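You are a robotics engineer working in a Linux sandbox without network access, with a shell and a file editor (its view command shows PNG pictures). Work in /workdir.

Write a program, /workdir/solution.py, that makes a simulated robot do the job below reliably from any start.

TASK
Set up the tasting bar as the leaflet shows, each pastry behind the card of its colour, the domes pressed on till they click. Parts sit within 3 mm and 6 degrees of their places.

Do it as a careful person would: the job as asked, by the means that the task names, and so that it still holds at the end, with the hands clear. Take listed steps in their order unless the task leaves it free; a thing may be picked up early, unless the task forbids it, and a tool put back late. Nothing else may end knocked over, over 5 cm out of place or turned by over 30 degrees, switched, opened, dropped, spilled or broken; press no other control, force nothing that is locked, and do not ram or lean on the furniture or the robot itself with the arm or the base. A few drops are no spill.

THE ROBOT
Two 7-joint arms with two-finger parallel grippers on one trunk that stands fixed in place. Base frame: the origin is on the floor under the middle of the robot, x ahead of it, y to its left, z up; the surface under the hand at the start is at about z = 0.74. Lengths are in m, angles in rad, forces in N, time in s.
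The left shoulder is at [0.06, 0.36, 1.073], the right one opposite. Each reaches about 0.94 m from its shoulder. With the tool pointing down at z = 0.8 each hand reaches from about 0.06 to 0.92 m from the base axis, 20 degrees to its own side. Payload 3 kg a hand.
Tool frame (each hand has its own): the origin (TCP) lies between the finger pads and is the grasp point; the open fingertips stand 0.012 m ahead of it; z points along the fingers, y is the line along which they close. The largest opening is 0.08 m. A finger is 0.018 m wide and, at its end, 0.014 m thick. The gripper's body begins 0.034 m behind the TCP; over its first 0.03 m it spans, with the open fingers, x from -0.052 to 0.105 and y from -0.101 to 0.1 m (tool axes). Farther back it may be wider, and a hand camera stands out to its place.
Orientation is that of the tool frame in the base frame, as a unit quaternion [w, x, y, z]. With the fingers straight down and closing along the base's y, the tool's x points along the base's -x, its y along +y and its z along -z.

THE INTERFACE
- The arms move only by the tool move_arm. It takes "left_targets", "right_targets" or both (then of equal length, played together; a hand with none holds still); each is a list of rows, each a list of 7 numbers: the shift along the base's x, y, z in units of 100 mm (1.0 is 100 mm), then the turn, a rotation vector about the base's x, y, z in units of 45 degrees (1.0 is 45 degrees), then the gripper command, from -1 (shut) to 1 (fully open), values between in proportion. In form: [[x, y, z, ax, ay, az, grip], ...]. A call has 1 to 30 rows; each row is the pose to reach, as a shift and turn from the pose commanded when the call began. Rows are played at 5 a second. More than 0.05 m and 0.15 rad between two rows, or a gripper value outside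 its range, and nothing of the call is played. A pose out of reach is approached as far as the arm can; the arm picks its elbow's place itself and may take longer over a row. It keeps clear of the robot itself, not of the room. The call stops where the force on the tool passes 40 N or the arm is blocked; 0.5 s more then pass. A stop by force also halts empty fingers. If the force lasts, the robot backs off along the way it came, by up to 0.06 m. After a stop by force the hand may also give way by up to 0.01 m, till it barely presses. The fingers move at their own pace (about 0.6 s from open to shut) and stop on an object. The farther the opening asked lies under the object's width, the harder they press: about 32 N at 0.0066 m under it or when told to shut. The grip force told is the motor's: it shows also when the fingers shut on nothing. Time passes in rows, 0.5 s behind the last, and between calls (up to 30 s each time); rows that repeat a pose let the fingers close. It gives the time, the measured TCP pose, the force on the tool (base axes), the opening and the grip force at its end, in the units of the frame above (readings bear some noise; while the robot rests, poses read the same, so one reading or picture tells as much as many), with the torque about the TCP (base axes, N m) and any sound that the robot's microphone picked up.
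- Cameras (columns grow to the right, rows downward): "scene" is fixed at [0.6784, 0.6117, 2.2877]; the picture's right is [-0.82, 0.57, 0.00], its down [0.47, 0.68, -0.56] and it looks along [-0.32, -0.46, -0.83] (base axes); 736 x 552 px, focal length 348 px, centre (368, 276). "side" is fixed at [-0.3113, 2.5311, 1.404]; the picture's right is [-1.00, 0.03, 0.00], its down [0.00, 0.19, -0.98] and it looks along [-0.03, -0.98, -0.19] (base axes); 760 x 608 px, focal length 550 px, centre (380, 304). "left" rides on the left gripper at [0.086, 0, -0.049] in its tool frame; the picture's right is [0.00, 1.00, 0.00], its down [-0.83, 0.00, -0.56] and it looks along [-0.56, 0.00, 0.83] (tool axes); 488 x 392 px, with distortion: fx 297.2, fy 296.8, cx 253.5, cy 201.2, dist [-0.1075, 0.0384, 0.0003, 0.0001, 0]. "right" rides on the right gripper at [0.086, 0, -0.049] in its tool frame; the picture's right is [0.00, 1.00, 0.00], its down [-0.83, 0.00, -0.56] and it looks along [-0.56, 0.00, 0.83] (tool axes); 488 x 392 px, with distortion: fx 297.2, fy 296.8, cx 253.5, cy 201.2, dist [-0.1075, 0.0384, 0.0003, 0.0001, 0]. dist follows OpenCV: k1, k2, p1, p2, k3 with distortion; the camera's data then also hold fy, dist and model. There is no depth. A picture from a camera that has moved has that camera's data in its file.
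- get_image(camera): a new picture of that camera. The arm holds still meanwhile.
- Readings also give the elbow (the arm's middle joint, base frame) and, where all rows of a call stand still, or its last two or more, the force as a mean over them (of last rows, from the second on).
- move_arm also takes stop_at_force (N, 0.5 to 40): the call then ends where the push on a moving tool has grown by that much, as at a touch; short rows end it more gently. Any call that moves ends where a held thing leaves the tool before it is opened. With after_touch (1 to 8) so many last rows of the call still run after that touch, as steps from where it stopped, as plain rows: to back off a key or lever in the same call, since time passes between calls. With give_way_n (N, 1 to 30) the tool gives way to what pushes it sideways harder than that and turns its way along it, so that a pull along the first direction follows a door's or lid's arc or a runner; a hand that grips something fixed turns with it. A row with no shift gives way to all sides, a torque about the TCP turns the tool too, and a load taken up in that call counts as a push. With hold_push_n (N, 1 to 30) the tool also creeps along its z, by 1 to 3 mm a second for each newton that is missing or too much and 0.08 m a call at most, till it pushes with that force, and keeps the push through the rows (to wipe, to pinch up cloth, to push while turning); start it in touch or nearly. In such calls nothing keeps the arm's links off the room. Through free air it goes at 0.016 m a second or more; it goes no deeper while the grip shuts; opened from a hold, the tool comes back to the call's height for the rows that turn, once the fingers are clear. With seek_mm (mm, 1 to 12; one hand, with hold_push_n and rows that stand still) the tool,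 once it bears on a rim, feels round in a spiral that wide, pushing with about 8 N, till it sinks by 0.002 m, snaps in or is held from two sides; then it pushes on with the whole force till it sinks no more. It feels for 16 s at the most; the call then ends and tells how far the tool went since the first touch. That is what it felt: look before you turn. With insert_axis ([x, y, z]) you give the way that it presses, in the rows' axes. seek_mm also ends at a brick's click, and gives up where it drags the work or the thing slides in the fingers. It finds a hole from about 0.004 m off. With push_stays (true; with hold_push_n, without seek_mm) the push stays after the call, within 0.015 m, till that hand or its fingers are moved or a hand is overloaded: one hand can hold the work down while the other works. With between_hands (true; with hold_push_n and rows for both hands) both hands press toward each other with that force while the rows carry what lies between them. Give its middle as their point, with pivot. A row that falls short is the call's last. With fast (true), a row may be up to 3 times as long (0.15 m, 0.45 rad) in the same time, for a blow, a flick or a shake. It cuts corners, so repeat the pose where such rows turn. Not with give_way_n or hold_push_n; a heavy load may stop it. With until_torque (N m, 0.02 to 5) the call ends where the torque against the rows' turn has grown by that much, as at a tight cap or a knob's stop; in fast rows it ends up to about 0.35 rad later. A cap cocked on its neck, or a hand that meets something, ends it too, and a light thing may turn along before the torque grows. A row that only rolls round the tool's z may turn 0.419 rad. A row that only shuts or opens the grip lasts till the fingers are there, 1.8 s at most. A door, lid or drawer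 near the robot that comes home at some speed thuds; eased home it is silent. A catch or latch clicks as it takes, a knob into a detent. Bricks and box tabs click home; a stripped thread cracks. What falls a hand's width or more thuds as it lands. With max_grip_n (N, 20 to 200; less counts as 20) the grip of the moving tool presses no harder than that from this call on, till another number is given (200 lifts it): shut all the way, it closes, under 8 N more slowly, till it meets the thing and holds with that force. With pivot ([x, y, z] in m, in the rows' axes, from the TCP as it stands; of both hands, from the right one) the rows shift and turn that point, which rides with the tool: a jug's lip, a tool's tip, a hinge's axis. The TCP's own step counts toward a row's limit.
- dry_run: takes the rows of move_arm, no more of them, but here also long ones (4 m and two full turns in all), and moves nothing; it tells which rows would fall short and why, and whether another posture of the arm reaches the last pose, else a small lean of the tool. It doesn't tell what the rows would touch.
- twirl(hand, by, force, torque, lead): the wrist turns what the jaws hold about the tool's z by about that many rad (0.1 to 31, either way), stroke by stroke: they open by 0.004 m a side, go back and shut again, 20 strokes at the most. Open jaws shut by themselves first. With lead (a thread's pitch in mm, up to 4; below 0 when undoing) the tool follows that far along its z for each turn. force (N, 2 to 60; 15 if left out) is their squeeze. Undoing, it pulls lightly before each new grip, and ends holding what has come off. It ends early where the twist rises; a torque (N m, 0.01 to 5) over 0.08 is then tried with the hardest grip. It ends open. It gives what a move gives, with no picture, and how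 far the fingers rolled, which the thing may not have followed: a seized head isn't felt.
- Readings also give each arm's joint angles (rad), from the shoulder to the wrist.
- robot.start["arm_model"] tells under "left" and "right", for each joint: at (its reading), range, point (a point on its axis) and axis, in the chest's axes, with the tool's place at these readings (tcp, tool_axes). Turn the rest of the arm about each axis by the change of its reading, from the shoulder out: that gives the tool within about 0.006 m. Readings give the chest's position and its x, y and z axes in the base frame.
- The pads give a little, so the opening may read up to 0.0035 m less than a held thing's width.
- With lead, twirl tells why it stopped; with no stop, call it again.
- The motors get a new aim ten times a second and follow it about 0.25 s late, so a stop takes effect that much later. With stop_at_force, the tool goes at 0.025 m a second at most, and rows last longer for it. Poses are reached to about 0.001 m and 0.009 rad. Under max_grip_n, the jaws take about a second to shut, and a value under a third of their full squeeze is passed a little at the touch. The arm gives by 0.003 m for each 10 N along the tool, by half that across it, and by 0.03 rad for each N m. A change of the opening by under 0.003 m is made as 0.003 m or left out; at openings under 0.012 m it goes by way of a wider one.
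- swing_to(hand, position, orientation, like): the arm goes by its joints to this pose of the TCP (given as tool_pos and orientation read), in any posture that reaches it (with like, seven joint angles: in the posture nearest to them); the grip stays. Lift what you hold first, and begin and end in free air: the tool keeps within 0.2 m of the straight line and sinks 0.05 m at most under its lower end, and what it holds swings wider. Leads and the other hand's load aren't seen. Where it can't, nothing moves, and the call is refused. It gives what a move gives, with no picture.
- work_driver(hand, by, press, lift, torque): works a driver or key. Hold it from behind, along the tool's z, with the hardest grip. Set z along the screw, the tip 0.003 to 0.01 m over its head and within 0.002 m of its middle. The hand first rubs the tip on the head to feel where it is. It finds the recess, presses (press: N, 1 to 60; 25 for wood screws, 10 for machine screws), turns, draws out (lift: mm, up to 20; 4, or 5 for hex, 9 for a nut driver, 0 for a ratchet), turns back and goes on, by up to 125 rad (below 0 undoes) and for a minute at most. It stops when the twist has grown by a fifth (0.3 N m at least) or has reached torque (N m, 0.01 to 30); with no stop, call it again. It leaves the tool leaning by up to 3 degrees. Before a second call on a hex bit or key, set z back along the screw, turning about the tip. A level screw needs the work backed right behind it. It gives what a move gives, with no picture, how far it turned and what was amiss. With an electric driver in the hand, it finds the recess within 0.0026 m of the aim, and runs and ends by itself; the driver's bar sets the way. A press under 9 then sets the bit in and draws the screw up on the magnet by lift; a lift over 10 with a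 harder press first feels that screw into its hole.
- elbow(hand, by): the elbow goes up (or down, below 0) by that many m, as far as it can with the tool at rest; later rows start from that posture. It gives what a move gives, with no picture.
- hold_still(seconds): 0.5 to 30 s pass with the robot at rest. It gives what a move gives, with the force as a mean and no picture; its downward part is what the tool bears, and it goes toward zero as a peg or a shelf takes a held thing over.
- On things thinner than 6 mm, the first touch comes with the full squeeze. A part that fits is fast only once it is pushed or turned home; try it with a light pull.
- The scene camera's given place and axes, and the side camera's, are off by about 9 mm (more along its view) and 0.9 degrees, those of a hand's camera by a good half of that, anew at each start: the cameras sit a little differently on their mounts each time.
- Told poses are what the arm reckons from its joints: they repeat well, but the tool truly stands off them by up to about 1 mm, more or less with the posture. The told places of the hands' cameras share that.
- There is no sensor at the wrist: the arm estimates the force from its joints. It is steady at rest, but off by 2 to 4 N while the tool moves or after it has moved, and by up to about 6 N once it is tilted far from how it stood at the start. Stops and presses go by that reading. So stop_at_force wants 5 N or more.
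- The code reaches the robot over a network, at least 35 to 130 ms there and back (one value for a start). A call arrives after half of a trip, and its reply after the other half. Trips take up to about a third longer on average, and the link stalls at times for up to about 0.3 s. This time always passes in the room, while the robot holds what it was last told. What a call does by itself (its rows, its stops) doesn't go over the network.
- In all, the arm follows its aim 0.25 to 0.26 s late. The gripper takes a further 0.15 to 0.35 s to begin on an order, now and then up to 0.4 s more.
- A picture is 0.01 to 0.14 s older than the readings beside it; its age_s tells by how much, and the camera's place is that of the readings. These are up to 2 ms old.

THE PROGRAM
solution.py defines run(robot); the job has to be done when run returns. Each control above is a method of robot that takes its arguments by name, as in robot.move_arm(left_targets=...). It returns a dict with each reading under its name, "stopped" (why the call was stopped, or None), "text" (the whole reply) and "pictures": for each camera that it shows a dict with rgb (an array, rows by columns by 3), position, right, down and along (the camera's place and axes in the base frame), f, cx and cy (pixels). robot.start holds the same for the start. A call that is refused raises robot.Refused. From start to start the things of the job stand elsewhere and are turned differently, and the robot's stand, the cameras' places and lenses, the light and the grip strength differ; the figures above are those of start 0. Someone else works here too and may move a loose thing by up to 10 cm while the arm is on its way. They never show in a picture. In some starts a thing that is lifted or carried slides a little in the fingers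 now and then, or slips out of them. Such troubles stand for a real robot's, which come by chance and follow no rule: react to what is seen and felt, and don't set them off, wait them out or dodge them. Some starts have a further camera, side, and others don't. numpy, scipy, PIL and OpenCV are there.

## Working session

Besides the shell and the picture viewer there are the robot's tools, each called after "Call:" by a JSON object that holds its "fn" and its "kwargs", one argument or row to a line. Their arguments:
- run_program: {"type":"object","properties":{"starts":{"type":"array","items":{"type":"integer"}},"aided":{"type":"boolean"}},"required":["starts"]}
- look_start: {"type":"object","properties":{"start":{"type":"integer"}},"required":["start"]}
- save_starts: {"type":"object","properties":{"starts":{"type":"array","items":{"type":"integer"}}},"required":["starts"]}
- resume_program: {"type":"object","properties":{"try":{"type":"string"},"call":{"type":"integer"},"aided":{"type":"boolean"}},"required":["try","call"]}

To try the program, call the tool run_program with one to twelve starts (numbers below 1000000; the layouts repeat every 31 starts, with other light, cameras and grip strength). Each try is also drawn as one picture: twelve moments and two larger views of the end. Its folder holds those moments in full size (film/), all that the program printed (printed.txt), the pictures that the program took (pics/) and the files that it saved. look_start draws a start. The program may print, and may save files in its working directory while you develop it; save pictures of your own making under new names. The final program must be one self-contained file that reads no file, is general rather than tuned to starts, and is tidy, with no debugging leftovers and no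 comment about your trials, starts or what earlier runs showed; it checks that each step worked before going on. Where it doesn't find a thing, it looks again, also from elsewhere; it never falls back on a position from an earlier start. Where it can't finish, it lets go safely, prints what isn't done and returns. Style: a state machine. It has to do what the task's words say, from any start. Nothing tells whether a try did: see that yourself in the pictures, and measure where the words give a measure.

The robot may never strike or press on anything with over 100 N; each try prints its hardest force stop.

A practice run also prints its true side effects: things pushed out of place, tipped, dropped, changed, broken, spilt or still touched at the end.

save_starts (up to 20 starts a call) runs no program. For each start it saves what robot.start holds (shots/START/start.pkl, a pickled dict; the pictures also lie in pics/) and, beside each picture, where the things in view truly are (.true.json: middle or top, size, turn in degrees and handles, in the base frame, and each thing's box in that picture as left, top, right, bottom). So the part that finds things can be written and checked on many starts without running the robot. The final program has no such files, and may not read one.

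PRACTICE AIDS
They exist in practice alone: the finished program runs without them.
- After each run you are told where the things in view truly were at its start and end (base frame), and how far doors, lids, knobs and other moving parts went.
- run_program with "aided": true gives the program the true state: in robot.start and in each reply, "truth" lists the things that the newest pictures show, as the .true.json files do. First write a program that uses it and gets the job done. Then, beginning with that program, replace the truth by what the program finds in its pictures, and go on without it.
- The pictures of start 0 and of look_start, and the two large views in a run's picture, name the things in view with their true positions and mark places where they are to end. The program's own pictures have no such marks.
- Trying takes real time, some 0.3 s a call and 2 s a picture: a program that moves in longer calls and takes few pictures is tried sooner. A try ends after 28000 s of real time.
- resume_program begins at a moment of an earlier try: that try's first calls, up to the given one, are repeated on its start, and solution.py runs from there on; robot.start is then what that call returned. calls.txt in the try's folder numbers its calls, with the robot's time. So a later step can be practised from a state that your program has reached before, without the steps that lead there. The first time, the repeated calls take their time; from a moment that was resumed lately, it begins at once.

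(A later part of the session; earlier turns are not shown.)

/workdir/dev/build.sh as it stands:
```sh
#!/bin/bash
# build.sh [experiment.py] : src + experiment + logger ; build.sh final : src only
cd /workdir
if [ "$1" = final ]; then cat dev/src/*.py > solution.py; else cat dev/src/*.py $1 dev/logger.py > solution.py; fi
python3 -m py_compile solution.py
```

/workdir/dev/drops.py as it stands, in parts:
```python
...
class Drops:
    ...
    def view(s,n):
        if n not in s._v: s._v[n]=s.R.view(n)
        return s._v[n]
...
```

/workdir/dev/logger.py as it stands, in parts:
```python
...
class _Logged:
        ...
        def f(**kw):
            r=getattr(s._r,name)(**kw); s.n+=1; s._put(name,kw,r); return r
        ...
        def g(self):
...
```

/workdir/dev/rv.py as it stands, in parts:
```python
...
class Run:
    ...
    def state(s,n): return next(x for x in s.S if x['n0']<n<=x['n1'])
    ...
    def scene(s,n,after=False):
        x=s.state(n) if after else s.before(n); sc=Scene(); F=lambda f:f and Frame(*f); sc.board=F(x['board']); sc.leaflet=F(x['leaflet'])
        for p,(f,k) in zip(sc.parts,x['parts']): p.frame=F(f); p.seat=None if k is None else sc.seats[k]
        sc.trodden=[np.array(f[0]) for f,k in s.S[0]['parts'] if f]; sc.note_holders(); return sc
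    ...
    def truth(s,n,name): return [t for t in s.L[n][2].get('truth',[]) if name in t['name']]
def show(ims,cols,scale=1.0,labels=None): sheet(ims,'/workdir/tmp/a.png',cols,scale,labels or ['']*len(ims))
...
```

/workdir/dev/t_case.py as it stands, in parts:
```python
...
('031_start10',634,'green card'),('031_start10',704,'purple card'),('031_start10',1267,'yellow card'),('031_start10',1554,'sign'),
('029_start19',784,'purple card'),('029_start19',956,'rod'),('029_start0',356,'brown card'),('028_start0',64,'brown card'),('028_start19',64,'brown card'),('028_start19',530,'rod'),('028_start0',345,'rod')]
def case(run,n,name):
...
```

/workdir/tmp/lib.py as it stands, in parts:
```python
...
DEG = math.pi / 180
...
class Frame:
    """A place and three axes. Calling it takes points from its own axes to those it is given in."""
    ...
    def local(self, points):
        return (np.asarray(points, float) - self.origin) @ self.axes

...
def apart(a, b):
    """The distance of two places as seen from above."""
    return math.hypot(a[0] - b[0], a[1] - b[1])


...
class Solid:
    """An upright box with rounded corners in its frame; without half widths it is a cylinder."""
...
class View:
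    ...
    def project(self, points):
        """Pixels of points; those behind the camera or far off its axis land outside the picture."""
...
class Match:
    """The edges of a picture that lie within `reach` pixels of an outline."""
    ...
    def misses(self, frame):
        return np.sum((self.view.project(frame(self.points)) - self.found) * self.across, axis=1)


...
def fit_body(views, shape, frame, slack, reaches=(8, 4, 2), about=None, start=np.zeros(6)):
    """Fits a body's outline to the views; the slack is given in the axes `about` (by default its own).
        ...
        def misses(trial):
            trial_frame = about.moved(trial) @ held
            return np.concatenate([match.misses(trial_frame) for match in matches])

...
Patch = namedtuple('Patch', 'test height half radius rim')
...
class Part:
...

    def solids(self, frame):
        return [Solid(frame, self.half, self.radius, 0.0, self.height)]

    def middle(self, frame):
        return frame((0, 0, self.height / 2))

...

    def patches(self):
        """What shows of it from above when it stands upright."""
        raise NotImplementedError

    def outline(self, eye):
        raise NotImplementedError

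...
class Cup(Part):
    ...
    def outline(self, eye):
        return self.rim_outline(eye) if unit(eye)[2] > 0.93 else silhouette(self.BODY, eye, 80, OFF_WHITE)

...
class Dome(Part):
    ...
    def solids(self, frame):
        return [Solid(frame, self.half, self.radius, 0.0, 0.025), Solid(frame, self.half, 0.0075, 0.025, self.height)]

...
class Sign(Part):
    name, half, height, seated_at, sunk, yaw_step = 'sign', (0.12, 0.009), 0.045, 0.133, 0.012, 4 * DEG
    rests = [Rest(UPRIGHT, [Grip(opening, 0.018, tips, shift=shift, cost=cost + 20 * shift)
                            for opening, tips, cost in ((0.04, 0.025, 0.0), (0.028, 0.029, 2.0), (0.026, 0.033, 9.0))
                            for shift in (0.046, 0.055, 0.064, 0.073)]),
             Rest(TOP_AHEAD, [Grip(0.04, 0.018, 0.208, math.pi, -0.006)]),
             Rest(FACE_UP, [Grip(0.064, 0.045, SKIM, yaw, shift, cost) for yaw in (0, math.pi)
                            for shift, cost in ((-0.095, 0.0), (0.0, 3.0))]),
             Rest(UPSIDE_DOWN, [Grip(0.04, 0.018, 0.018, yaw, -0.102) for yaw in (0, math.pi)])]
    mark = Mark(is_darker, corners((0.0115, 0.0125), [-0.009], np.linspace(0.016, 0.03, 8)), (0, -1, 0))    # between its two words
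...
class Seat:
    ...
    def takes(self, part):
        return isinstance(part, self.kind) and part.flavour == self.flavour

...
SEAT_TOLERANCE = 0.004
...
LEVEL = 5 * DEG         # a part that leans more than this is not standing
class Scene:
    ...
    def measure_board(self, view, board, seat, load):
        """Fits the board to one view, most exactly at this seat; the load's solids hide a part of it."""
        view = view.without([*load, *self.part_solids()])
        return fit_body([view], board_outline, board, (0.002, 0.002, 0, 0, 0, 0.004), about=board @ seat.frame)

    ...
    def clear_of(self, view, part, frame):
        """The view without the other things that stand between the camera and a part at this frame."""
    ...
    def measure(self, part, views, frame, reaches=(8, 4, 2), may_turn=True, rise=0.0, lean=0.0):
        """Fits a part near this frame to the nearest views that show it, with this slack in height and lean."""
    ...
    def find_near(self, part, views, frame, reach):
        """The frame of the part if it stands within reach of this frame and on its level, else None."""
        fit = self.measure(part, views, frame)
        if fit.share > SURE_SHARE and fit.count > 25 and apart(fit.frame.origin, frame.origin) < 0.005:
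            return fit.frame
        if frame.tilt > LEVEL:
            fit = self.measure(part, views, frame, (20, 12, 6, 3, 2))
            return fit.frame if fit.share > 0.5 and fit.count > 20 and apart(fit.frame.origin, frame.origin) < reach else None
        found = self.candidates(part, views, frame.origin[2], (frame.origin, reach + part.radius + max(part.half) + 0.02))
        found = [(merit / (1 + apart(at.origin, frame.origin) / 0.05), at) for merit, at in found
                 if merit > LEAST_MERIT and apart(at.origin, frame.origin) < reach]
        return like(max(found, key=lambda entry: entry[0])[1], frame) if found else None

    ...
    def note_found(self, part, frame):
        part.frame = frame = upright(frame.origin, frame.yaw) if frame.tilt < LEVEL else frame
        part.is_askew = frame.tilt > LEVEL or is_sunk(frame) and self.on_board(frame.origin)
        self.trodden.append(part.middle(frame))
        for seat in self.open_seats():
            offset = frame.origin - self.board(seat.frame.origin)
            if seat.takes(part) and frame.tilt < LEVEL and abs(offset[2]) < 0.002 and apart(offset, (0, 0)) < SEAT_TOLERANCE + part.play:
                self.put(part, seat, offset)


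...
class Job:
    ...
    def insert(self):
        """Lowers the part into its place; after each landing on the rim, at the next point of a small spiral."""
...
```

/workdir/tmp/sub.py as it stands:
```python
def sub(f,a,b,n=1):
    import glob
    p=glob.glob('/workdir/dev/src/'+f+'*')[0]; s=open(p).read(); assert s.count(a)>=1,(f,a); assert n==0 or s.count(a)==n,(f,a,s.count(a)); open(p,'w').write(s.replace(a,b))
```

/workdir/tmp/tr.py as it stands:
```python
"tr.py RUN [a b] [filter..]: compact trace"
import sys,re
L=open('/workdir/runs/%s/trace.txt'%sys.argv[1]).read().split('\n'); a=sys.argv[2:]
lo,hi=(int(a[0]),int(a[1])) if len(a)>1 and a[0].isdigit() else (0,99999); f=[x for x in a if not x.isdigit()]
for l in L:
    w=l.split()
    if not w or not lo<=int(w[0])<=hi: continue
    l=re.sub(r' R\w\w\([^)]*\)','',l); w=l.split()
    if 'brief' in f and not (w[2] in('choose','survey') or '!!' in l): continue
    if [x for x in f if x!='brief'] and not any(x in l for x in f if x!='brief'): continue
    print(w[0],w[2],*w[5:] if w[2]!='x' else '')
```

View /workdir/tmp/a.png

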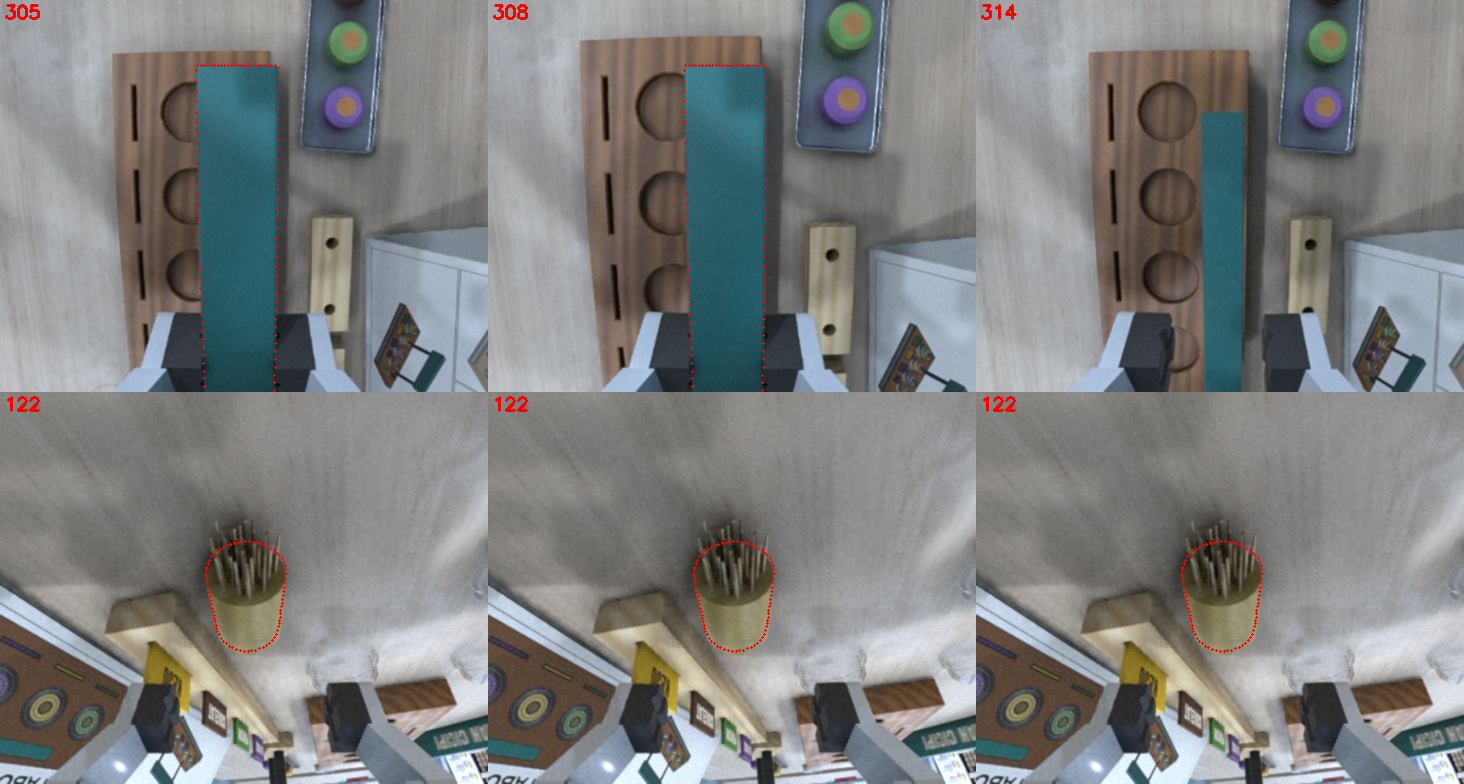

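```bash
cd /workdir; cat dev/drops.py; cat > tmp/q.py <<'E'
import sys; sys.path.insert(0,'/workdir/dev')
from drops import *
R=Run('034_start45')
for n in (314,369,408):
    sc=R.scene(n); seat=sc.seats[-1]; s=sc.parts[0]
    print(n,'board',sc.board.origin.round(4),round(sc.board.yaw/DEG,2),'seat',sc.board(seat.frame.origin).round(4), s.frame and (s.frame.origin.round(4), s.frame.yaw/DEG,s.frame.tilt/DEG), s.seat, s.is_askew)
for n in R.L:
    if 300<n<330:
        for t in R.L[n].get('truth',[]) if isinstance(R.L[n],dict) else []:
            if any(k in t['name'] for k in ('board','rod','sign','post')): print(n,t['name'],t['centre'],t['yaw'])
E
python3 tmp/q.py | head -30
```

```text
"drop data: D=Drops(run): D.R, D.views {n:View}, D.cases [(part name, flavour, truth)], D.close(place)"
import sys; sys.path.insert(0,'/workdir/dev')
from rv import *
TN={'cup':'cup','pastry':'bak','card':'flav','rod':'rod','sign':'tasting sign','toothpick pot':'pot','dome':'dome'}
class Drops:
    def __init__(s,run):
        s.R=R=Run(run); s.n0=n0=int([l for l in open(R.d+'/printed.txt') if l.startswith('dropped')][0].split()[1])
        key=lambda t:(t['name'],tuple(np.round(np.array(t['centre'])/0.004)))
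        s.seen={key(t):t for n in R.L if n>n0 for t in R.L[n][2].get('truth',[])}
        first={key(t) for n in R.L if n<40 for t in R.L[n][2].get('truth',[])}
        s.cases=[t for k,t in sorted(s.seen.items()) if k not in first]
        s.ns=[n for n in R.file if n>n0]; s.nsurvey=R.S[-2]['n1'] if R.S[-1]['state']=='finish' else R.S[-1]['n1']; s._v={}
    def view(s,n):
        if n not in s._v: s._v[n]=s.R.view(n)
        return s._v[n]
    def close(s,place,k=3):
        ns=[n for n in s.ns if n>s.nsurvey]
        ns=[n for n in ns if s.view(n).sees(s.view(n).project(np.array([place])))[0]]
        return sorted(ns,key=lambda n:np.linalg.norm(s.view(n).place-place))[:k]
314 board [0.6421 0.154  0.74  ] -91.32 seat [0.6965 0.1527 0.873 ] None None False
369 board [0.6421 0.154  0.74  ] -91.32 seat [0.6965 0.1527 0.873 ] None None False
408 board [0.642  0.1539 0.74  ] -91.31 seat [0.6965 0.1527 0.873 ] (array([0.6972, 0.1521, 0.8704]), 89.02561210592378, 1.2074182697257333e-06) None False
```

```bash
cd /workdir; cat dev/src/15_edges*; cat tmp/dbg_fall.py; grep -n "def draw" -A16 dev/*.py | head -50
```

```text
# ---------------------------------------------------------------- fitting outlines to pictures
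# An outline is an array with a row per edge point: place, outward normal, tangent, and the mix of (red, green, blue)
# that rises outward across the edge. The tangent's length tells over how many pixels to each side the edge is averaged.

LIGHTER = np.array([1, 1, 1]) / 3


def edge_line(a, b, normal, count, mix, spread=1.0):
    a, b = np.array(a, float), np.array(b, float)
    places = a + (b - a) * np.linspace(0, 1, count)[:, None]
    return np.hstack([places, np.tile(np.r_[normal, spread * unit(b - a), mix], (count, 1))])


def edge_ring(centre, radius, count, mix):
    angle = np.arange(count) * 2 * math.pi / count
    out = np.c_[np.cos(angle), np.sin(angle), 0 * angle]
    return np.hstack([np.array(centre) + radius * out, out, np.cross(UP, out), np.tile(mix, (count, 1))])


def revolved(profile, count=32):
    """The corner points of a round body, from (radius, height) pairs."""
    return np.vstack([edge_ring((0, 0, z), radius, count, LIGHTER)[:, :3] for radius, z in profile])


def silhouette(points, eye, count, mix):
    """The outline of the convex body with these corner points, as seen from the eye."""
    look = unit(points.mean(axis=0) - eye)
    right = unit(np.cross(look, (0.3, 0.1, 1.0)))
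    flat = (points - eye) @ np.c_[right, np.cross(look, right)] / ((points - eye) @ look)[:, None]
    order = cv2.convexHull((flat * 1000).astype(np.float32), returnPoints=False).ravel()
    order = np.r_[order, order[0]]
    run = np.r_[0, np.cumsum(np.linalg.norm(np.diff(flat[order], axis=0), axis=1))]
    at = np.interp((np.arange(count) + 0.5) / count * run[-1], run, np.arange(len(run)))
    a, b = points[order[at.astype(int)]], points[order[at.astype(int) + 1]]
    places = a + (b - a) * (at % 1)[:, None]
    normals = unit(np.cross(b - a, places - eye))
    normals *= np.sign(np.sum(normals * (places - points.mean(axis=0)), axis=1))[:, None]
    return np.hstack([places, normals, unit(np.cross(places - eye, normals)), np.tile(mix, (count, 1))])


def facing(outline, eye):
    """How far each edge's normal points toward the eye, from -1 to 1."""
    return np.sum(unit(eye - outline[:, :3]) * outline[:, 3:6], axis=1)


class Match:
    """The edges of a picture that lie within `reach` pixels of an outline."""

    def __init__(self, view, outline, frame, reach, colour=None):
        pixels = view.project(frame(outline[:, :3]))
        along = unit(view.project(frame(outline[:, :3] + outline[:, 6:9] * 1e-4)) - pixels)
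        across = np.c_[-along[:, 1], along[:, 0]]
        outward = view.project(frame(outline[:, :3] + outline[:, 3:6] * 1e-4)) - pixels
        across *= np.where(np.sum(outward * across, axis=1) < 0, -1, 1)[:, None]
        offsets = np.arange(-reach - 1, reach + 1.01, 0.5)
        scan = pixels[:, None] + offsets[:, None] * across[:, None]
        image = view.colour if colour is None else colour
        spread = along * np.linalg.norm(outline[:, 6:9], axis=1, keepdims=True)
        profile = sum(sample(image, scan + k * spread[:, None]) for k in (-1, 0, 1)) / 3
        level = np.sum(profile * outline[:, None, 9:], axis=2) / (0.15 + profile.mean(axis=(1, 2)))[:, None]
        slope = level[:, 2:] - level[:, :-2]
        peak, row = 1 + np.argmax(slope[:, 1:-1], axis=1), np.arange(len(outline))
        before, top, after = slope[row, peak - 1], slope[row, peak], slope[row, peak + 1]
        fine = np.clip(0.5 * (before - after) / np.minimum(before - 2 * top + after, -1e-9), -1, 1)
        found = pixels + (offsets[peak + 1] + 0.5 * fine)[:, None] * across
        visible = view.sees if colour is None else view.inside
        seen = visible(pixels) & visible(found)
        good = seen & (top > 0.03) & (top >= before) & (top >= after)
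        self.view, self.seen = view, int(seen.sum())
        self.points, self.found, self.across = outline[good, :3], found[good], across[good]

    def misses(self, frame):
        return np.sum((self.view.project(frame(self.points)) - self.found) * self.across, axis=1)


def solve(misses, start, slack, reach):
    """Robust least squares over the unknowns that have some slack; the slack also ties them to zero."""
    free, scale = np.flatnonzero(slack), max(0.6, reach / 4)

    def filled(x):
        full = np.zeros(len(slack))
        full[free] = x * slack[free]
        return full

    def residuals(x):
        e = misses(filled(x))
        return np.r_[np.sign(e) * scale * np.sqrt(np.log1p((e / scale) ** 2)), x]

    return filled(least_squares(residuals, start[free] / slack[free], ftol=1e-4, x_scale=1.0, max_nfev=25).x)


Fit = namedtuple('Fit', 'frame share count seen')


def fit_body(views, shape, frame, slack, reaches=(8, 4, 2), about=None, start=np.zeros(6)):
    """Fits a body's outline to the views; the slack is given in the axes `about` (by default its own).

    Returns its frame, and the share and count of the edge points that fit, out of those that are seen.
    """
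    about = about or frame
    held, change, slack = about.inverse() @ frame, np.array(start, float), np.array(slack, float)
    for reach in reaches:
        frame = about.moved(change) @ held
        matches = [Match(view, shape(frame.local(view.place)), frame, reach) for view in views]

        def misses(trial):
            trial_frame = about.moved(trial) @ held
            return np.concatenate([match.misses(trial_frame) for match in matches])

        change = solve(misses, change, slack, reach)
    count, seen = int(np.sum(np.abs(misses(change)) < 1.2)), sum(match.seen for match in matches)
    return Fit(about.moved(change) @ held, count / max(1, seen), count, seen)


# ---------------------------------------------------------------- spotting things by their colour
# A patch is a rounded rectangle at some height that a colour test fills, with a rim round it that it leaves empty.

Patch = namedtuple('Patch', 'test height half radius rim')


def level_map(views, test, grid, z):
    """On the level z: 1 where the views pass the test, -1 where they fail it, 0 where none sees the place."""
    points = np.dstack([*grid, np.full(grid[0].shape, z)])
    total, weights = np.zeros(grid[0].shape), np.zeros(grid[0].shape)
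    for view in views:
        distance2 = np.sum((points - view.place) ** 2, axis=2)
        near = distance2 < 0.7 ** 2
        pixels = view.project(points[near])
        weight = view.sees(pixels) / distance2[near] ** 2
        total[near] += weight * (2 * sample(test(view).astype(np.float32), pixels) - 1)
        weights[near] += weight
    return (total / np.maximum(weights, 1e-9)).astype(np.float32)


def spot(views, patches, level, window, step, yaw_step, least, most):
    """Scores and coarse frames of up to `most` bodies that stand on the level, best first; window is (centre, half width)."""
    spans = [WORK_X, WORK_Y] if window is None else [(c - window[1], c + window[1]) for c in window[0][:2]]
    grid = np.meshgrid(*[np.arange(*span, step) for span in spans], indexing='ij')
    maps = [level_map(views, patch.test, grid, level + patch.height) for patch in patches]
    yaws = np.arange(0, math.pi, yaw_step) if yaw_step else [0.0]
    best, best_yaw = np.full(grid[0].shape, -1.0), np.zeros(grid[0].shape)
    for yaw in yaws:
        scores = []
        for patch, evidence in zip(patches, maps):
            n = int((math.hypot(*patch.half) + patch.radius + patch.rim) / step) + 1
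            gx, gy = np.meshgrid(*[np.arange(-n, n + 1) * step] * 2, indexing='ij')
            c, s = math.cos(yaw), math.sin(yaw)
            beyond = np.hypot(np.maximum(np.abs(c * gx + s * gy) - patch.half[0], 0),
                              np.maximum(np.abs(c * gy - s * gx) - patch.half[1], 0)) - patch.radius
            core, rim = beyond <= 0, (beyond > 0) & (beyond < patch.rim)
            kernel = (core / core.sum() - rim / rim.sum()) / 2
            scores.append(cv2.filter2D(evidence, -1, kernel, borderType=cv2.BORDER_CONSTANT))
        score = (np.min(scores, axis=0) * 3 + np.mean(scores, axis=0)) / 4
        best_yaw[score > best] = yaw
        best = np.maximum(best, score)
    found = []
    spacing = max(0.03, max(patch.half[0] for patch in patches))
    while len(found) < most and best.max() > least:
        at = np.unravel_index(np.argmax(best), best.shape)
        found.append((best[at], upright((grid[0][at], grid[1][at], level), best_yaw[at])))
        best[np.hypot(grid[0] - grid[0][at], grid[1] - grid[1][at]) < spacing] = -1
    return found
import sys; sys.path.insert(0,'/workdir/dev')
from t_case import *
i=int(sys.argv[1]); run,n,name=CASES[i]
R,sc,part,views,t=case(run,n,name); print(t and (t['centre'],t['yaw'],t['tilt']), len(views))
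sc.parts=[p for p in sc.parts if p.frame or p is part]
bare=[v.without(sc.part_solids()) for v in views]
for rest,height in itertools.product(part.rests,(0.0,0.02,BOARD_TOP,0.055)):
    ys=part.yaw_step or (rest.turn==TOP_AHEAD)*6*DEG
    for s,place in spot(bare,part.resting_patches(rest),TABLE_Z+height,None,0.003,ys,0.1,4):
        if t and apart(place.origin,t['centre'])>0.08: continue
        f,share,count,seen=sc.measure_fallen(part,views,place@part.resting(rest))
        print(np.round(np.array(rest.turn)/DEG),height,'score %.2f'%s,np.round(place.origin,3),round(place.yaw/DEG),'share %.2f'%share,count,'tilt %.0f'%(f.tilt/DEG),'err',t and np.round((part.middle(f)-t['centre'])*1e3),sc.is_borne(part,f),sc.could_stand(part,f),'fill %.2f trust %.2f mark %.2f'%(colour_fill(bare,part,f),sc.trust(part,views,f),mark_evidence(views,part.mark,f)))
if t:
    near=sorted([v for v in views if v.inside(v.project(np.array(t['centre'])))],key=lambda v:np.linalg.norm(v.place-t['centre']))[:4]
    ims=[]
    for v in near:
        im=np.clip(v.colour[:,:,::-1]*150,0,255).astype(np.uint8).copy(); p=v.project(np.array(t['centre'])); cv2.circle(im,(int(p[0]),int(p[1])),4,(0,0,255),1); ims.append(im)
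    for v in near: ims.append(cv2.cvtColor((part.has_colour(v)*255).astype(np.uint8),cv2.COLOR_GRAY2BGR))
    show(ims,4,0.8)
dev/runs.py:57:def draw(v,outline,frame,scale=2,crop=None,col=(0,0,255)):
dev/runs.py-58-    im=bgr(v); im=cv2.resize(im,None,fx=scale,fy=scale,interpolation=cv2.INTER_CUBIC); px=(v.project(frame(outline[:,:3]))+0.5)*scale-0.5
dev/runs.py-59-    for q in px: cv2.circle(im,tuple(np.clip(q,-9999,9999).round().astype(int).tolist()),1,col,-1)
dev/runs.py-60-    if crop:
dev/runs.py-61-        c=np.clip(np.median(px,axis=0),crop//2,np.array(im.shape[1::-1])-crop//2).astype(int); im=im[c[1]-crop//2:c[1]+crop//2,c[0]-crop//2:c[0]+crop//2]
dev/runs.py-62-    return im
dev/runs.py-63-def side(v,c,nx,ny,res,grid=5,gain=150):
dev/runs.py-64-    d=np.array(c)-v.place; d[2]=0; d/=np.linalg.norm(d); ex=np.array([d[1],-d[0],0]); ey=np.array([0,0,1.])
dev/runs.py-65-    gx,gy=np.meshgrid((np.arange(nx)-nx//2)*res,-(np.arange(ny)-ny//2)*res)
dev/runs.py-66-    uv=v.project(np.array(c)+gx[...,None]*ex+gy[...,None]*ey).astype(np.float32)
dev/runs.py-67-    im=cv2.remap(bgr(v,gain),uv[...,0],uv[...,1],cv2.INTER_CUBIC); k=grid/1000/res
dev/runs.py-68-    for i in range(-40,41):
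dev/runs.py-69-        x=int(round(nx//2+i*k)); y=int(round(ny//2-i*k))
dev/runs.py-70-        if i%2==0: cv2.putText(im,str(i*grid),(x-10,12),0,.35,(0,0,255)); cv2.putText(im,str(i*grid),(0,y+4),0,.35,(0,0,255))
dev/runs.py-71-        for j in range(-40,41): cv2.circle(im,(x,int(round(ny//2-j*k))),1,(0,0,255),-1)
dev/runs.py-72-    return im
dev/runs.py-73-def closeups(G,run,start,startrun=None):
```

```bash
cd /workdir
cat > tmp/q.py <<'E'
import sys; sys.path.insert(0,'/workdir/dev')
from drops import *
def matchpic(v,outline,f,reach=3,crop=200,scale=3):
    m=Match(v,outline,f,reach); im=cv2.resize(bgr(v),None,fx=scale,fy=scale,interpolation=cv2.INTER_CUBIC)
    px=(v.project(f(outline[:,:3]))+.5)*scale-.5
    for q in px: cv2.circle(im,tuple(np.clip(q,-9999,9999).round().astype(int).tolist()),1,(0,0,255),-1)
    for q in (m.found+.5)*scale-.5: cv2.circle(im,tuple(q.round().astype(int).tolist()),2,(0,255,0),-1)
    c=np.clip(np.median(px,axis=0),crop*scale//2,np.array(im.shape[1::-1])-crop*scale//2).astype(int); h=crop*scale//2
    return im[c[1]-h:c[1]+h,c[0]-h:c[0]+h]
if __name__=='__main__':
    R=Run('034_start46'); v=R.view(122); sc=R.scene(122); p=sc.parts[1]
    print(p.frame.origin,p.middle(p.frame),p.frame.tilt/DEG,R.truth(122,'pot'))
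    fit=sc.measure(p,[v],p.frame,(20,12,6,3,2)); print(fit[1:],p.middle(fit.frame))
    ims=[matchpic(v,p.outline(fit.frame.local(v.place)),fit.frame,crop=180)]
    for r in (0.6,1.2):
        o=lambda e:p.outline(e,r); f=fit_body([v],o,p.frame,(.01,.01,0,0,0,.17),(8,4,2),Frame(p.middle(p.frame))); print(r,f[1:],p.middle(f.frame))
    ims.append(matchpic(v,o(f.frame.local(v.place)),f.frame,crop=180))
    R=Run('034_start45'); v=R.view(314); sc=R.scene(314); p=sc.parts[0]; f=sc.board@sc.seats[-1].frame
    fit=sc.measure(p,[v],f); print(fit[1:],fit.frame.origin-f.origin)
    o=p.outline(fit.frame.local(v.place)); o=o[v.project(fit.frame(o[:,:3]))[:,1]<200]
    ims.append(matchpic(v,o,fit.frame,crop=180))
    show(ims,3,0.9)
E
python3 tmp/q.py
```

```text
[ 0.72937698 -0.41523874  0.75544621] [ 0.72199981 -0.44737072  0.75689992] 87.47520102988453 []
(0.425, 34, 80) [ 0.72250606 -0.44453038  0.75689992]
0.6 (0.4, 32, 80) [ 0.72259876 -0.44414586  0.75689992]
1.2 (0.425, 34, 80) [ 0.722751   -0.44387895  0.75689992]
(0.8692307692307693, 113, 130) [ 0.00068946 -0.00125075  0.        ]
```

View /workdir/tmp/a.png

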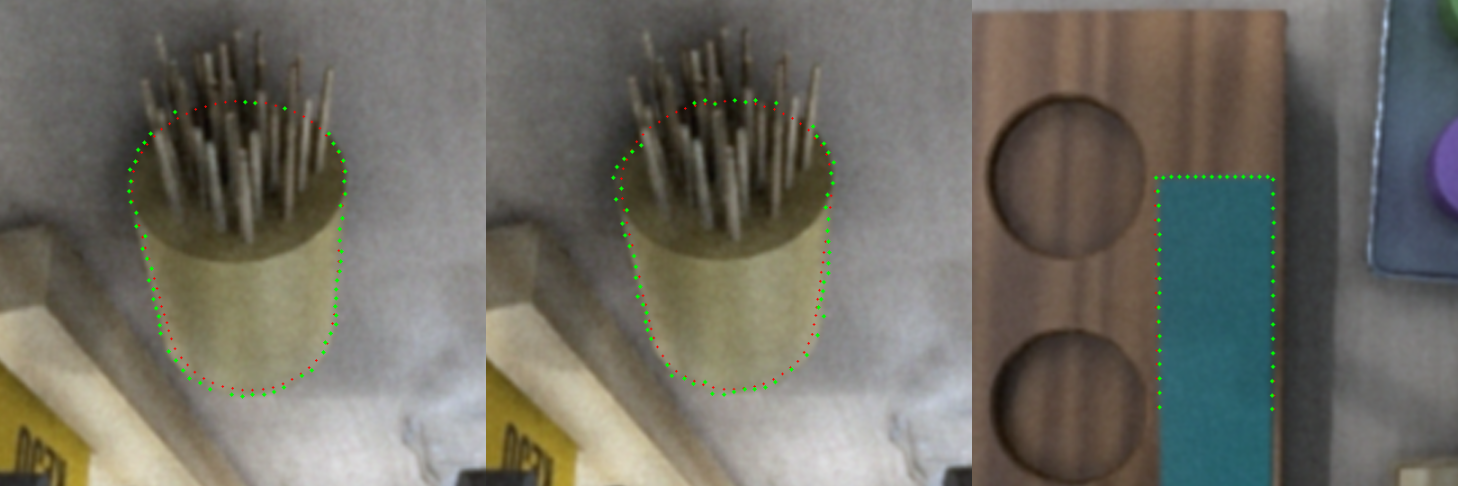

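```bash
cd /workdir; cat > tmp/q2.py <<'E'
import sys; sys.path.insert(0,'/workdir/dev'); sys.path.insert(0,'/workdir/tmp')
from q import *
R=Run('034_start45'); v=R.view(314); sc=R.scene(314); p=sc.parts[0]; x=R.state(314); print(x.keys())
for d in ((0,0),(.4,-.2),(.8,-.5),(-.4,.3),(.4,.5),(0.4,-1)):
    f=Frame((d[0]*1e-3,d[1]*1e-3,0))@sc.board@sc.seats[-1].frame
    fit=sc.measure(p,[v],f); print(d,fit[1:],(fit.frame.origin-f.origin).round(4),round((fit.frame.yaw-f.yaw)/DEG,2))
b=sc.measure_board(v,sc.board,sc.seats[-1],p.solids(sc.board@sc.seats[-1].frame)).frame
f=b@sc.seats[-1].frame; fit=sc.measure(p,[v],f); print(fit[1:],(fit.frame.origin-f.origin).round(4),round((fit.frame.yaw-f.yaw)/DEG,2))
E
python3 tmp/q2.py; sed -i "s/('028_start0',345,'rod')\]/('028_start0',345,'rod'),('034_start46',130,'toothpick pot'),('034_start45',320,'sign')]/" dev/t_case.py; python3 tmp/dbg_fall.py 21 | cut -c1-200; python3 dev/t_case.py 21 22
```

```text
dict_keys(['n0', 'n1', 'state', 'next', 'part', 'board', 'leaflet', 'held', 'goal', 'seat', 'parts', 'cams'])
(0, 0) (0.8692307692307693, 113, 130) [ 0.0007 -0.0013  0.    ] 0.59
(0.4, -0.2) (0.9538461538461539, 124, 130) [ 0.0001 -0.0011  0.    ] 0.5
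(0.8, -0.5) (0.9461538461538461, 123, 130) [-0.0003 -0.0008  0.    ] 0.49
(-0.4, 0.3) (0.8692307692307693, 113, 130) [ 0.0011 -0.0016  0.    ] 0.59
(0.4, 0.5) (0.8692307692307693, 113, 130) [ 0.0003 -0.0018  0.    ] 0.59
(0.4, -1) (0.9538461538461539, 124, 130) [ 0.0001 -0.0003  0.    ] 0.5
(0.7401574803149606, 94, 127) [ 0.0008 -0.0045  0.    ] 0.51
([0.722, -0.446, 0.757], 168.0, 90) 15
[0. 0. 0.] 0.0 score 0.57 [ 0.724 -0.428  0.74 ] 0 share 0.17 54 tilt 0 err [ 1. 13. 16.] True True fill 1.00 trust 1.00 mark 0.50
[0. 0. 0.] 0.0 score 0.28 [ 0.718 -0.458  0.74 ] 0 share 0.11 36 tilt 0 err [-0. -5. 16.] True True fill 0.73 trust 1.00 mark 0.22
[0. 0. 0.] 0.02 score 0.53 [ 0.718 -0.44   0.76 ] 0 share 0.16 32 tilt 0 err [-8. 11. 36.] False True fill 0.82 trust 1.00 mark 0.40
[0. 0. 0.] 0.03 score 0.52 [ 0.715 -0.437  0.77 ] 0 share 0.18 59 tilt 0 err [-2.  4. 46.] False True fill 0.61 trust 1.00 mark 0.51
[0. 0. 0.] 0.055 score 0.33 [ 0.706 -0.437  0.795] 0 share 0.22 45 tilt 0 err [-23.   9.  71.] False True fill 0.23 trust 1.00 mark 0.04
[ 0. 90.  0.] 0.0 score 0.75 [ 0.724 -0.44   0.74 ] 78 share 0.69 285 tilt 86 err [-0. -1.  2.] True True fill 0.62 trust 1.00 mark 0.47
[ 0. 90.  0.] 0.02 score 0.67 [ 0.721 -0.437  0.76 ] 78 share 0.68 283 tilt 86 err [-0. -1.  2.] True True fill 0.62 trust 1.00 mark 0.47
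[ 0. 90.  0.] 0.03 score 0.62 [ 0.718 -0.44   0.77 ] 78 share 0.68 283 tilt 86 err [-0. -1.  1.] True True fill 0.62 trust 1.00 mark 0.47
[ 0. 90.  0.] 0.03 score 0.29 [ 0.769 -0.404  0.77 ] 90 share 0.40 128 tilt 90 err [41. 49. 30.] True True fill 0.00 trust 0.85 mark -0.15
[ 0. 90.  0.] 0.055 score 0.48 [ 0.712 -0.44   0.795] 78 share 0.69 284 tilt 86 err [-0. -1.  2.] True True fill 0.62 trust 1.00 mark 0.47
[  0. 180.   0.] 0.0 score 0.65 [ 0.724 -0.428  0.74 ] 0 share 0.13 41 tilt 180 err [ 1. 18. 16.] True True fill 0.97 trust 1.00 mark 0.22
[  0. 180.   0.] 0.0 score 0.37 [ 0.718 -0.458  0.74 ] 0 share 0.09 30 tilt 180 err [-5. -2. 16.] True True fill 0.84 trust 1.00 mark 0.28
[  0. 180.   0.] 0.02 score 0.58 [ 0.718 -0.437  0.76 ] 0 share 0.14 45 tilt 180 err [-5.  5. 36.] False True fill 0.79 trust 1.00 mark 0.08
[  0. 180.   0.] 0.03 score 0.54 [ 0.715 -0.437  0.77 ] 0 share 0.14 44 tilt 180 err [-7.  5. 46.] False True fill 0.71 trust 1.00 mark 0.08
[  0. 180.   0.] 0.03 score 0.29 [ 0.772 -0.395  0.77 ] 0 share 0.11 26 tilt 180 err [50. 54. 46.] True True fill 0.00 trust 0.68 mark -0.32
[  0. 180.   0.] 0.055 score 0.37 [ 0.706 -0.437  0.795] 0 share 0.17 118 tilt 158 err [-3.  5. 21.] True True fill 1.00 trust 1.00 mark 0.43
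21 34_46 toothpick pot truth ([0.722, -0.446, 0.757], 90): t86 err[0, -1, 2] 14s r-16>70[22] r0>0[3] 15s
22 34_45 sign truth ([0.697, 0.153, 0.893], 0): t0 err[0, -1, 0] 25s NO PLAN 25s
```

```bash
cd /workdir; cat >> tmp/q2.py <<'E'
vv=sc.clear_of(v,p,f); slack=(0.01,0.01,0,0,0,p.yaw_step)
fit=fit_body([vv],p.sunk_outline,f,slack,(8,4,2),Frame(p.middle(f))); print('first',fit[1:],(fit.frame.origin-f.origin).round(4))
for s in p.probes:
    st=fit.frame@Frame((s,0,0)); g=fit_body([vv],p.sunk_outline,st,slack,(3,2),Frame(p.middle(st))); print(s,g[1:],(g.frame.origin-f.origin).round(4))
ims=[]
for ff in (sc.measure(p,[v],f).frame,f):
    ims.append(matchpic(vv,p.outline(ff.local(v.place)),ff,crop=390,scale=2))
show(ims,2,1)
E
python3 tmp/q2.py | tail -7
```

```text
first (0.6923076923076923, 90, 130) [ 0.0003 -0.0009  0.    ]
-0.006 (0.5808823529411765, 79, 136) [0.0004 0.0053 0.    ]
-0.004 (0.5970149253731343, 80, 134) [0.0004 0.0034 0.    ]
-0.002 (0.6060606060606061, 80, 132) [0.0004 0.0014 0.    ]
0.002 (0.7265625, 93, 128) [ 0.0008 -0.0024  0.    ]
0.004 (0.7401574803149606, 94, 127) [ 0.0008 -0.0045  0.    ]
0.006 (0.5714285714285714, 72, 126) [ 0.0002 -0.0068  0.    ]
```

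View /workdir/tmp/a.png

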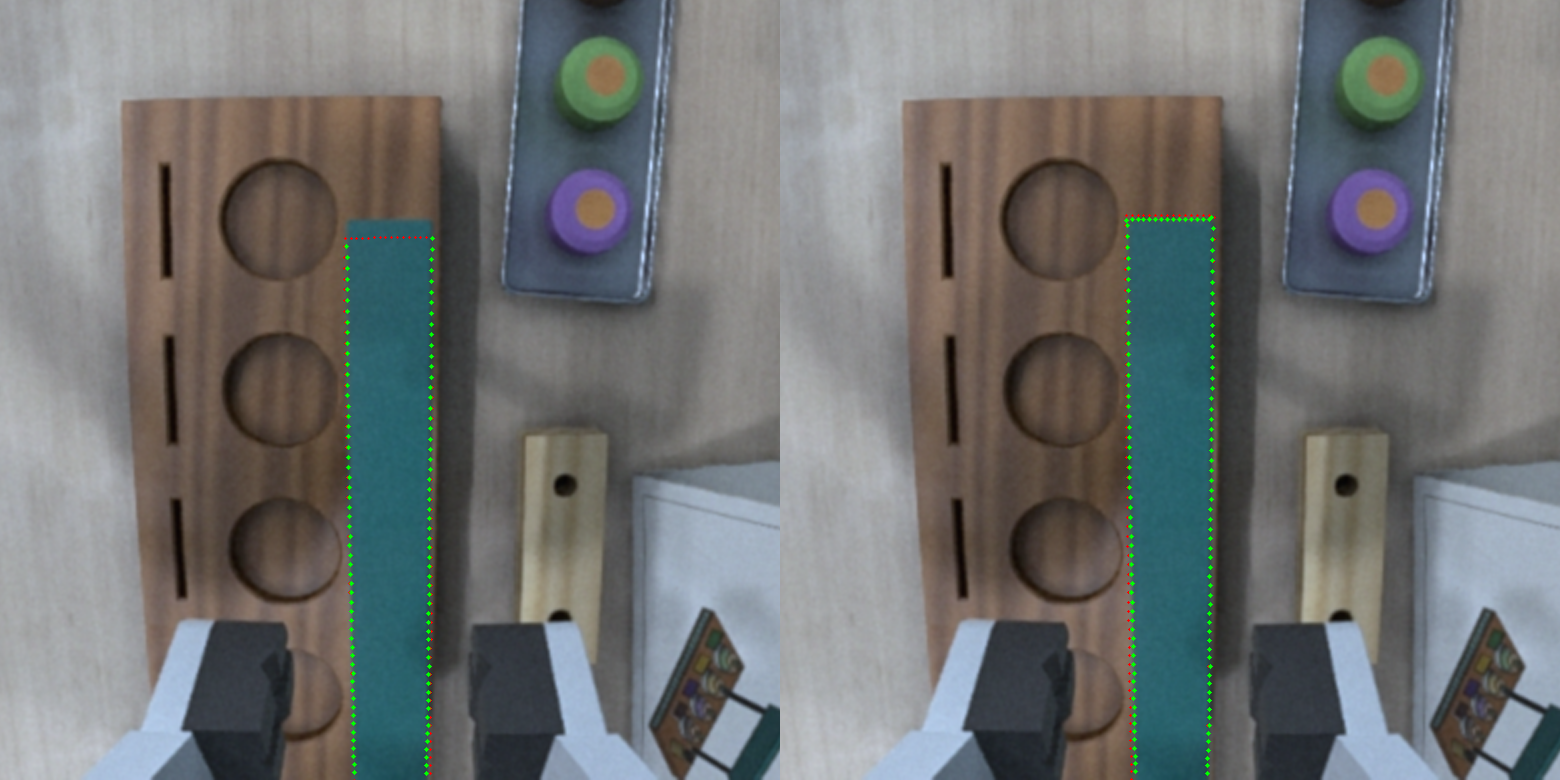

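```bash
cd /workdir; cat > tmp/q3.py <<'E'
import sys; sys.path.insert(0,'/workdir/dev')
from drops import *
for run in sys.argv[2:]:
    R=Run(run); out=[]
    for x in R.S:
        if x['state'] in('approach','check') and x['part'] is not None:
            ns=[n for n in R.file if x['n0']<n<=x['n1']]
            if not ns: continue
            n=ns[-1]; sc=R.scene(n,True); p=sc.parts[x['part']]
            if p.name!=sys.argv[1] or not p.frame: continue
            v=R.view(n); f=sc.measure(p,[v],p.frame); m=Match(v,p.outline(f.frame.local(v.place)),f.frame,3); e=m.misses(f.frame)
            d=np.linalg.norm(f.frame(m.points)-v.place,axis=1); mm=e*d/297*1e3
            if p.name=='sign':
                a=mm[(m.points[:,1]>.008)&(abs(m.points[:,0])<.118)]; b=mm[(m.points[:,1]<-.008)&(abs(m.points[:,0])<.118)]
                out.append('%s %.2f(%.2f)'%(x['state'][0],(np.median(a)+np.median(b))/2,f.share))
            else: out.append('%s %.2f(%.2f)'%(x['state'][0],np.median(mm),f.share))
    print(run,' '.join(out))
E
python3 tmp/q3.py sign 033_start4{5,6,7,8,9} 033_start51 034_start4{5,6,8} 034_start51 2>&1 | grep -v Warn;  python3 tmp/q3.py 'toothpick pot' 033_start4{5,6,7,8,9} 033_start51 034_start4{5,6,8} 034_start51
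```

```text
033_start45 a 0.12(0.98) c 0.63(0.53)
033_start46 a 0.09(1.00) c 0.57(0.61)
033_start47 a 0.11(0.98) a 0.20(0.96) c 0.44(0.73)
033_start48 a 0.12(0.95) c 0.54(0.64)
033_start49 a 0.12(0.93) c 0.38(0.74)
033_start51 a 0.17(0.97) c 0.48(0.62)
034_start45 a 0.20(0.99) a 0.04(1.00)
034_start46 a 0.12(1.00) a 0.25(0.95) c 0.47(0.58)
034_start48 a 0.09(0.90) a 0.02(1.00) c 0.36(0.82)
034_start51 a 0.19(0.97) a 0.03(1.00) a 0.11(1.00) a 0.09(0.98) c 0.43(0.80)
033_start45 a -0.00(0.80) c 0.05(0.78)
033_start46 a -0.05(0.62) c -0.69(0.64)
033_start47 a 0.07(0.74) c 0.19(0.60)
033_start48 a -0.10(0.70) c -0.21(0.69)
033_start49 a -0.08(0.71) c -0.25(0.71)
033_start51 a 0.05(0.78) c 0.32(0.65)
034_start45 a 0.07(0.72) a -0.09(0.59) c -0.04(0.84) a 0.09(0.51) c 0.24(0.67)
034_start46 a -0.00(0.66)
034_start48 a -0.02(0.79) a 0.05(0.95) c 0.03(0.55) a 0.02(0.53) c -0.02(0.69)
034_start51 a 0.12(0.80) a -0.04(0.78) c 0.18(0.71)
```

```bash
cd /workdir; cat > tmp/e.py <<'E'
from sub import sub
sub('25',"'sign', (0.12, 0.009), 0.045, 0.133, 0.012, 4 * DEG","'sign', (0.12, 0.009), 0.045, 0.13, 0.015, 4 * DEG\n    play = 0.002")
sub('25',"""    def patches(self):
        return [Patch(is_brass, z,""","""    def solids(self, frame):
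        return [Solid(frame, self.half, self.radius, low, high) for low, high in ((0.046, self.height), (0.0, 0.046))]

    def patches(self):
        return [Patch(is_brass, z,""")
sub('30',"""            if seat.takes(part) and frame.tilt < LEVEL and abs(offset[2]) < 0.002 and apart(offset, (0, 0)) < SEAT_TOLERANCE + part.play:
""","""            is_down = frame.tilt < LEVEL and abs(offset[2]) < 0.35 * part.sunk
            if seat.takes(part) and is_down and apart(offset, (0, 0)) < SEAT_TOLERANCE + part.play:
""")
sub('30',"return fit.frame if fit.share > 0.5 and fit.count > 20 and","return fit.frame if fit.share > 0.35 and fit.count > 20 and")
E
(cd tmp; python3 e.py); dev/build.sh dev/none.py; python3 dev/t_case.py pot 22;  python3 tmp/q3.py sign 033_start4{5,6,7,8}; python3 tmp/tr.py 034_start51 230 700 | grep -v -e "^[0-9]* \(carry\|release\|choose\)" | cut -c1-150 | head -50
```

```text
8 31_7 toothpick pot truth ([0.58, -0.34, 0.772], 180): t180 err[0, 0, 1] 14s r-42>48[16] r-20>70[22] r0>0[2] 67s
21 34_46 toothpick pot truth ([0.722, -0.446, 0.757], 90): t86 err[0, -1, 2] 13s r-16>70[22] r0>0[3] 15s
22 34_45 sign truth ([0.697, 0.153, 0.893], 0): t0 err[0, 0, -1] 24s 24s
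033_start45 a 0.12(0.98) c 0.63(0.53)
033_start46 a 0.09(1.00) c 0.57(0.61)
033_start47 a 0.11(0.98) a 0.20(0.96) c 0.44(0.73)
033_start48 a 0.12(0.95) c 0.54(0.64)
263 approach sign r M(0.3,-0.2 1.00 231)
267 grasp sign r M(0.4,-0.5 0.93 123) H(-0.4,0.0 p-0.1 y-0.0 0.90 97)
278 survey sign r missing
333 approach sign r M(-0.6,0.1 1.00 220) M(-0.6,0.1 1.00 220)
340 grasp sign r M(-0.3,0.5 0.82 108) M(-0.4,0.2 1.00 132) H(0.2,-0.1 p0.1 y0.0 1.00 109)
349 aim sign r H(0.0,0.0 p0.0 y0.0 0.94 102) left8.3 H(0.0,0.0 p0.0 y0.0 0.24 27) !!slipped out
356 survey sign r missing
412 approach sign r M(-0.5,0.0 0.98 230)
416 grasp sign r M(-0.5,0.2 0.91 154) H(0.0,0.1 p-0.1 y-0.0 0.93 137)
425 aim sign r H(0.0,0.0 p0.0 y0.0 0.82 119) B(-0.3,-0.2 0.94 139) H(0.0,0.0 p0.0 y0.0 0.82 119) B(-1.0,-0.4 0.89 137)
429 insert sign r left17.4
434 check sign r B(-0.4,-0.6 0.92 184) M(0.5,0.3 0.80 198)
435 survey sign r missing
480 finish sign r
```

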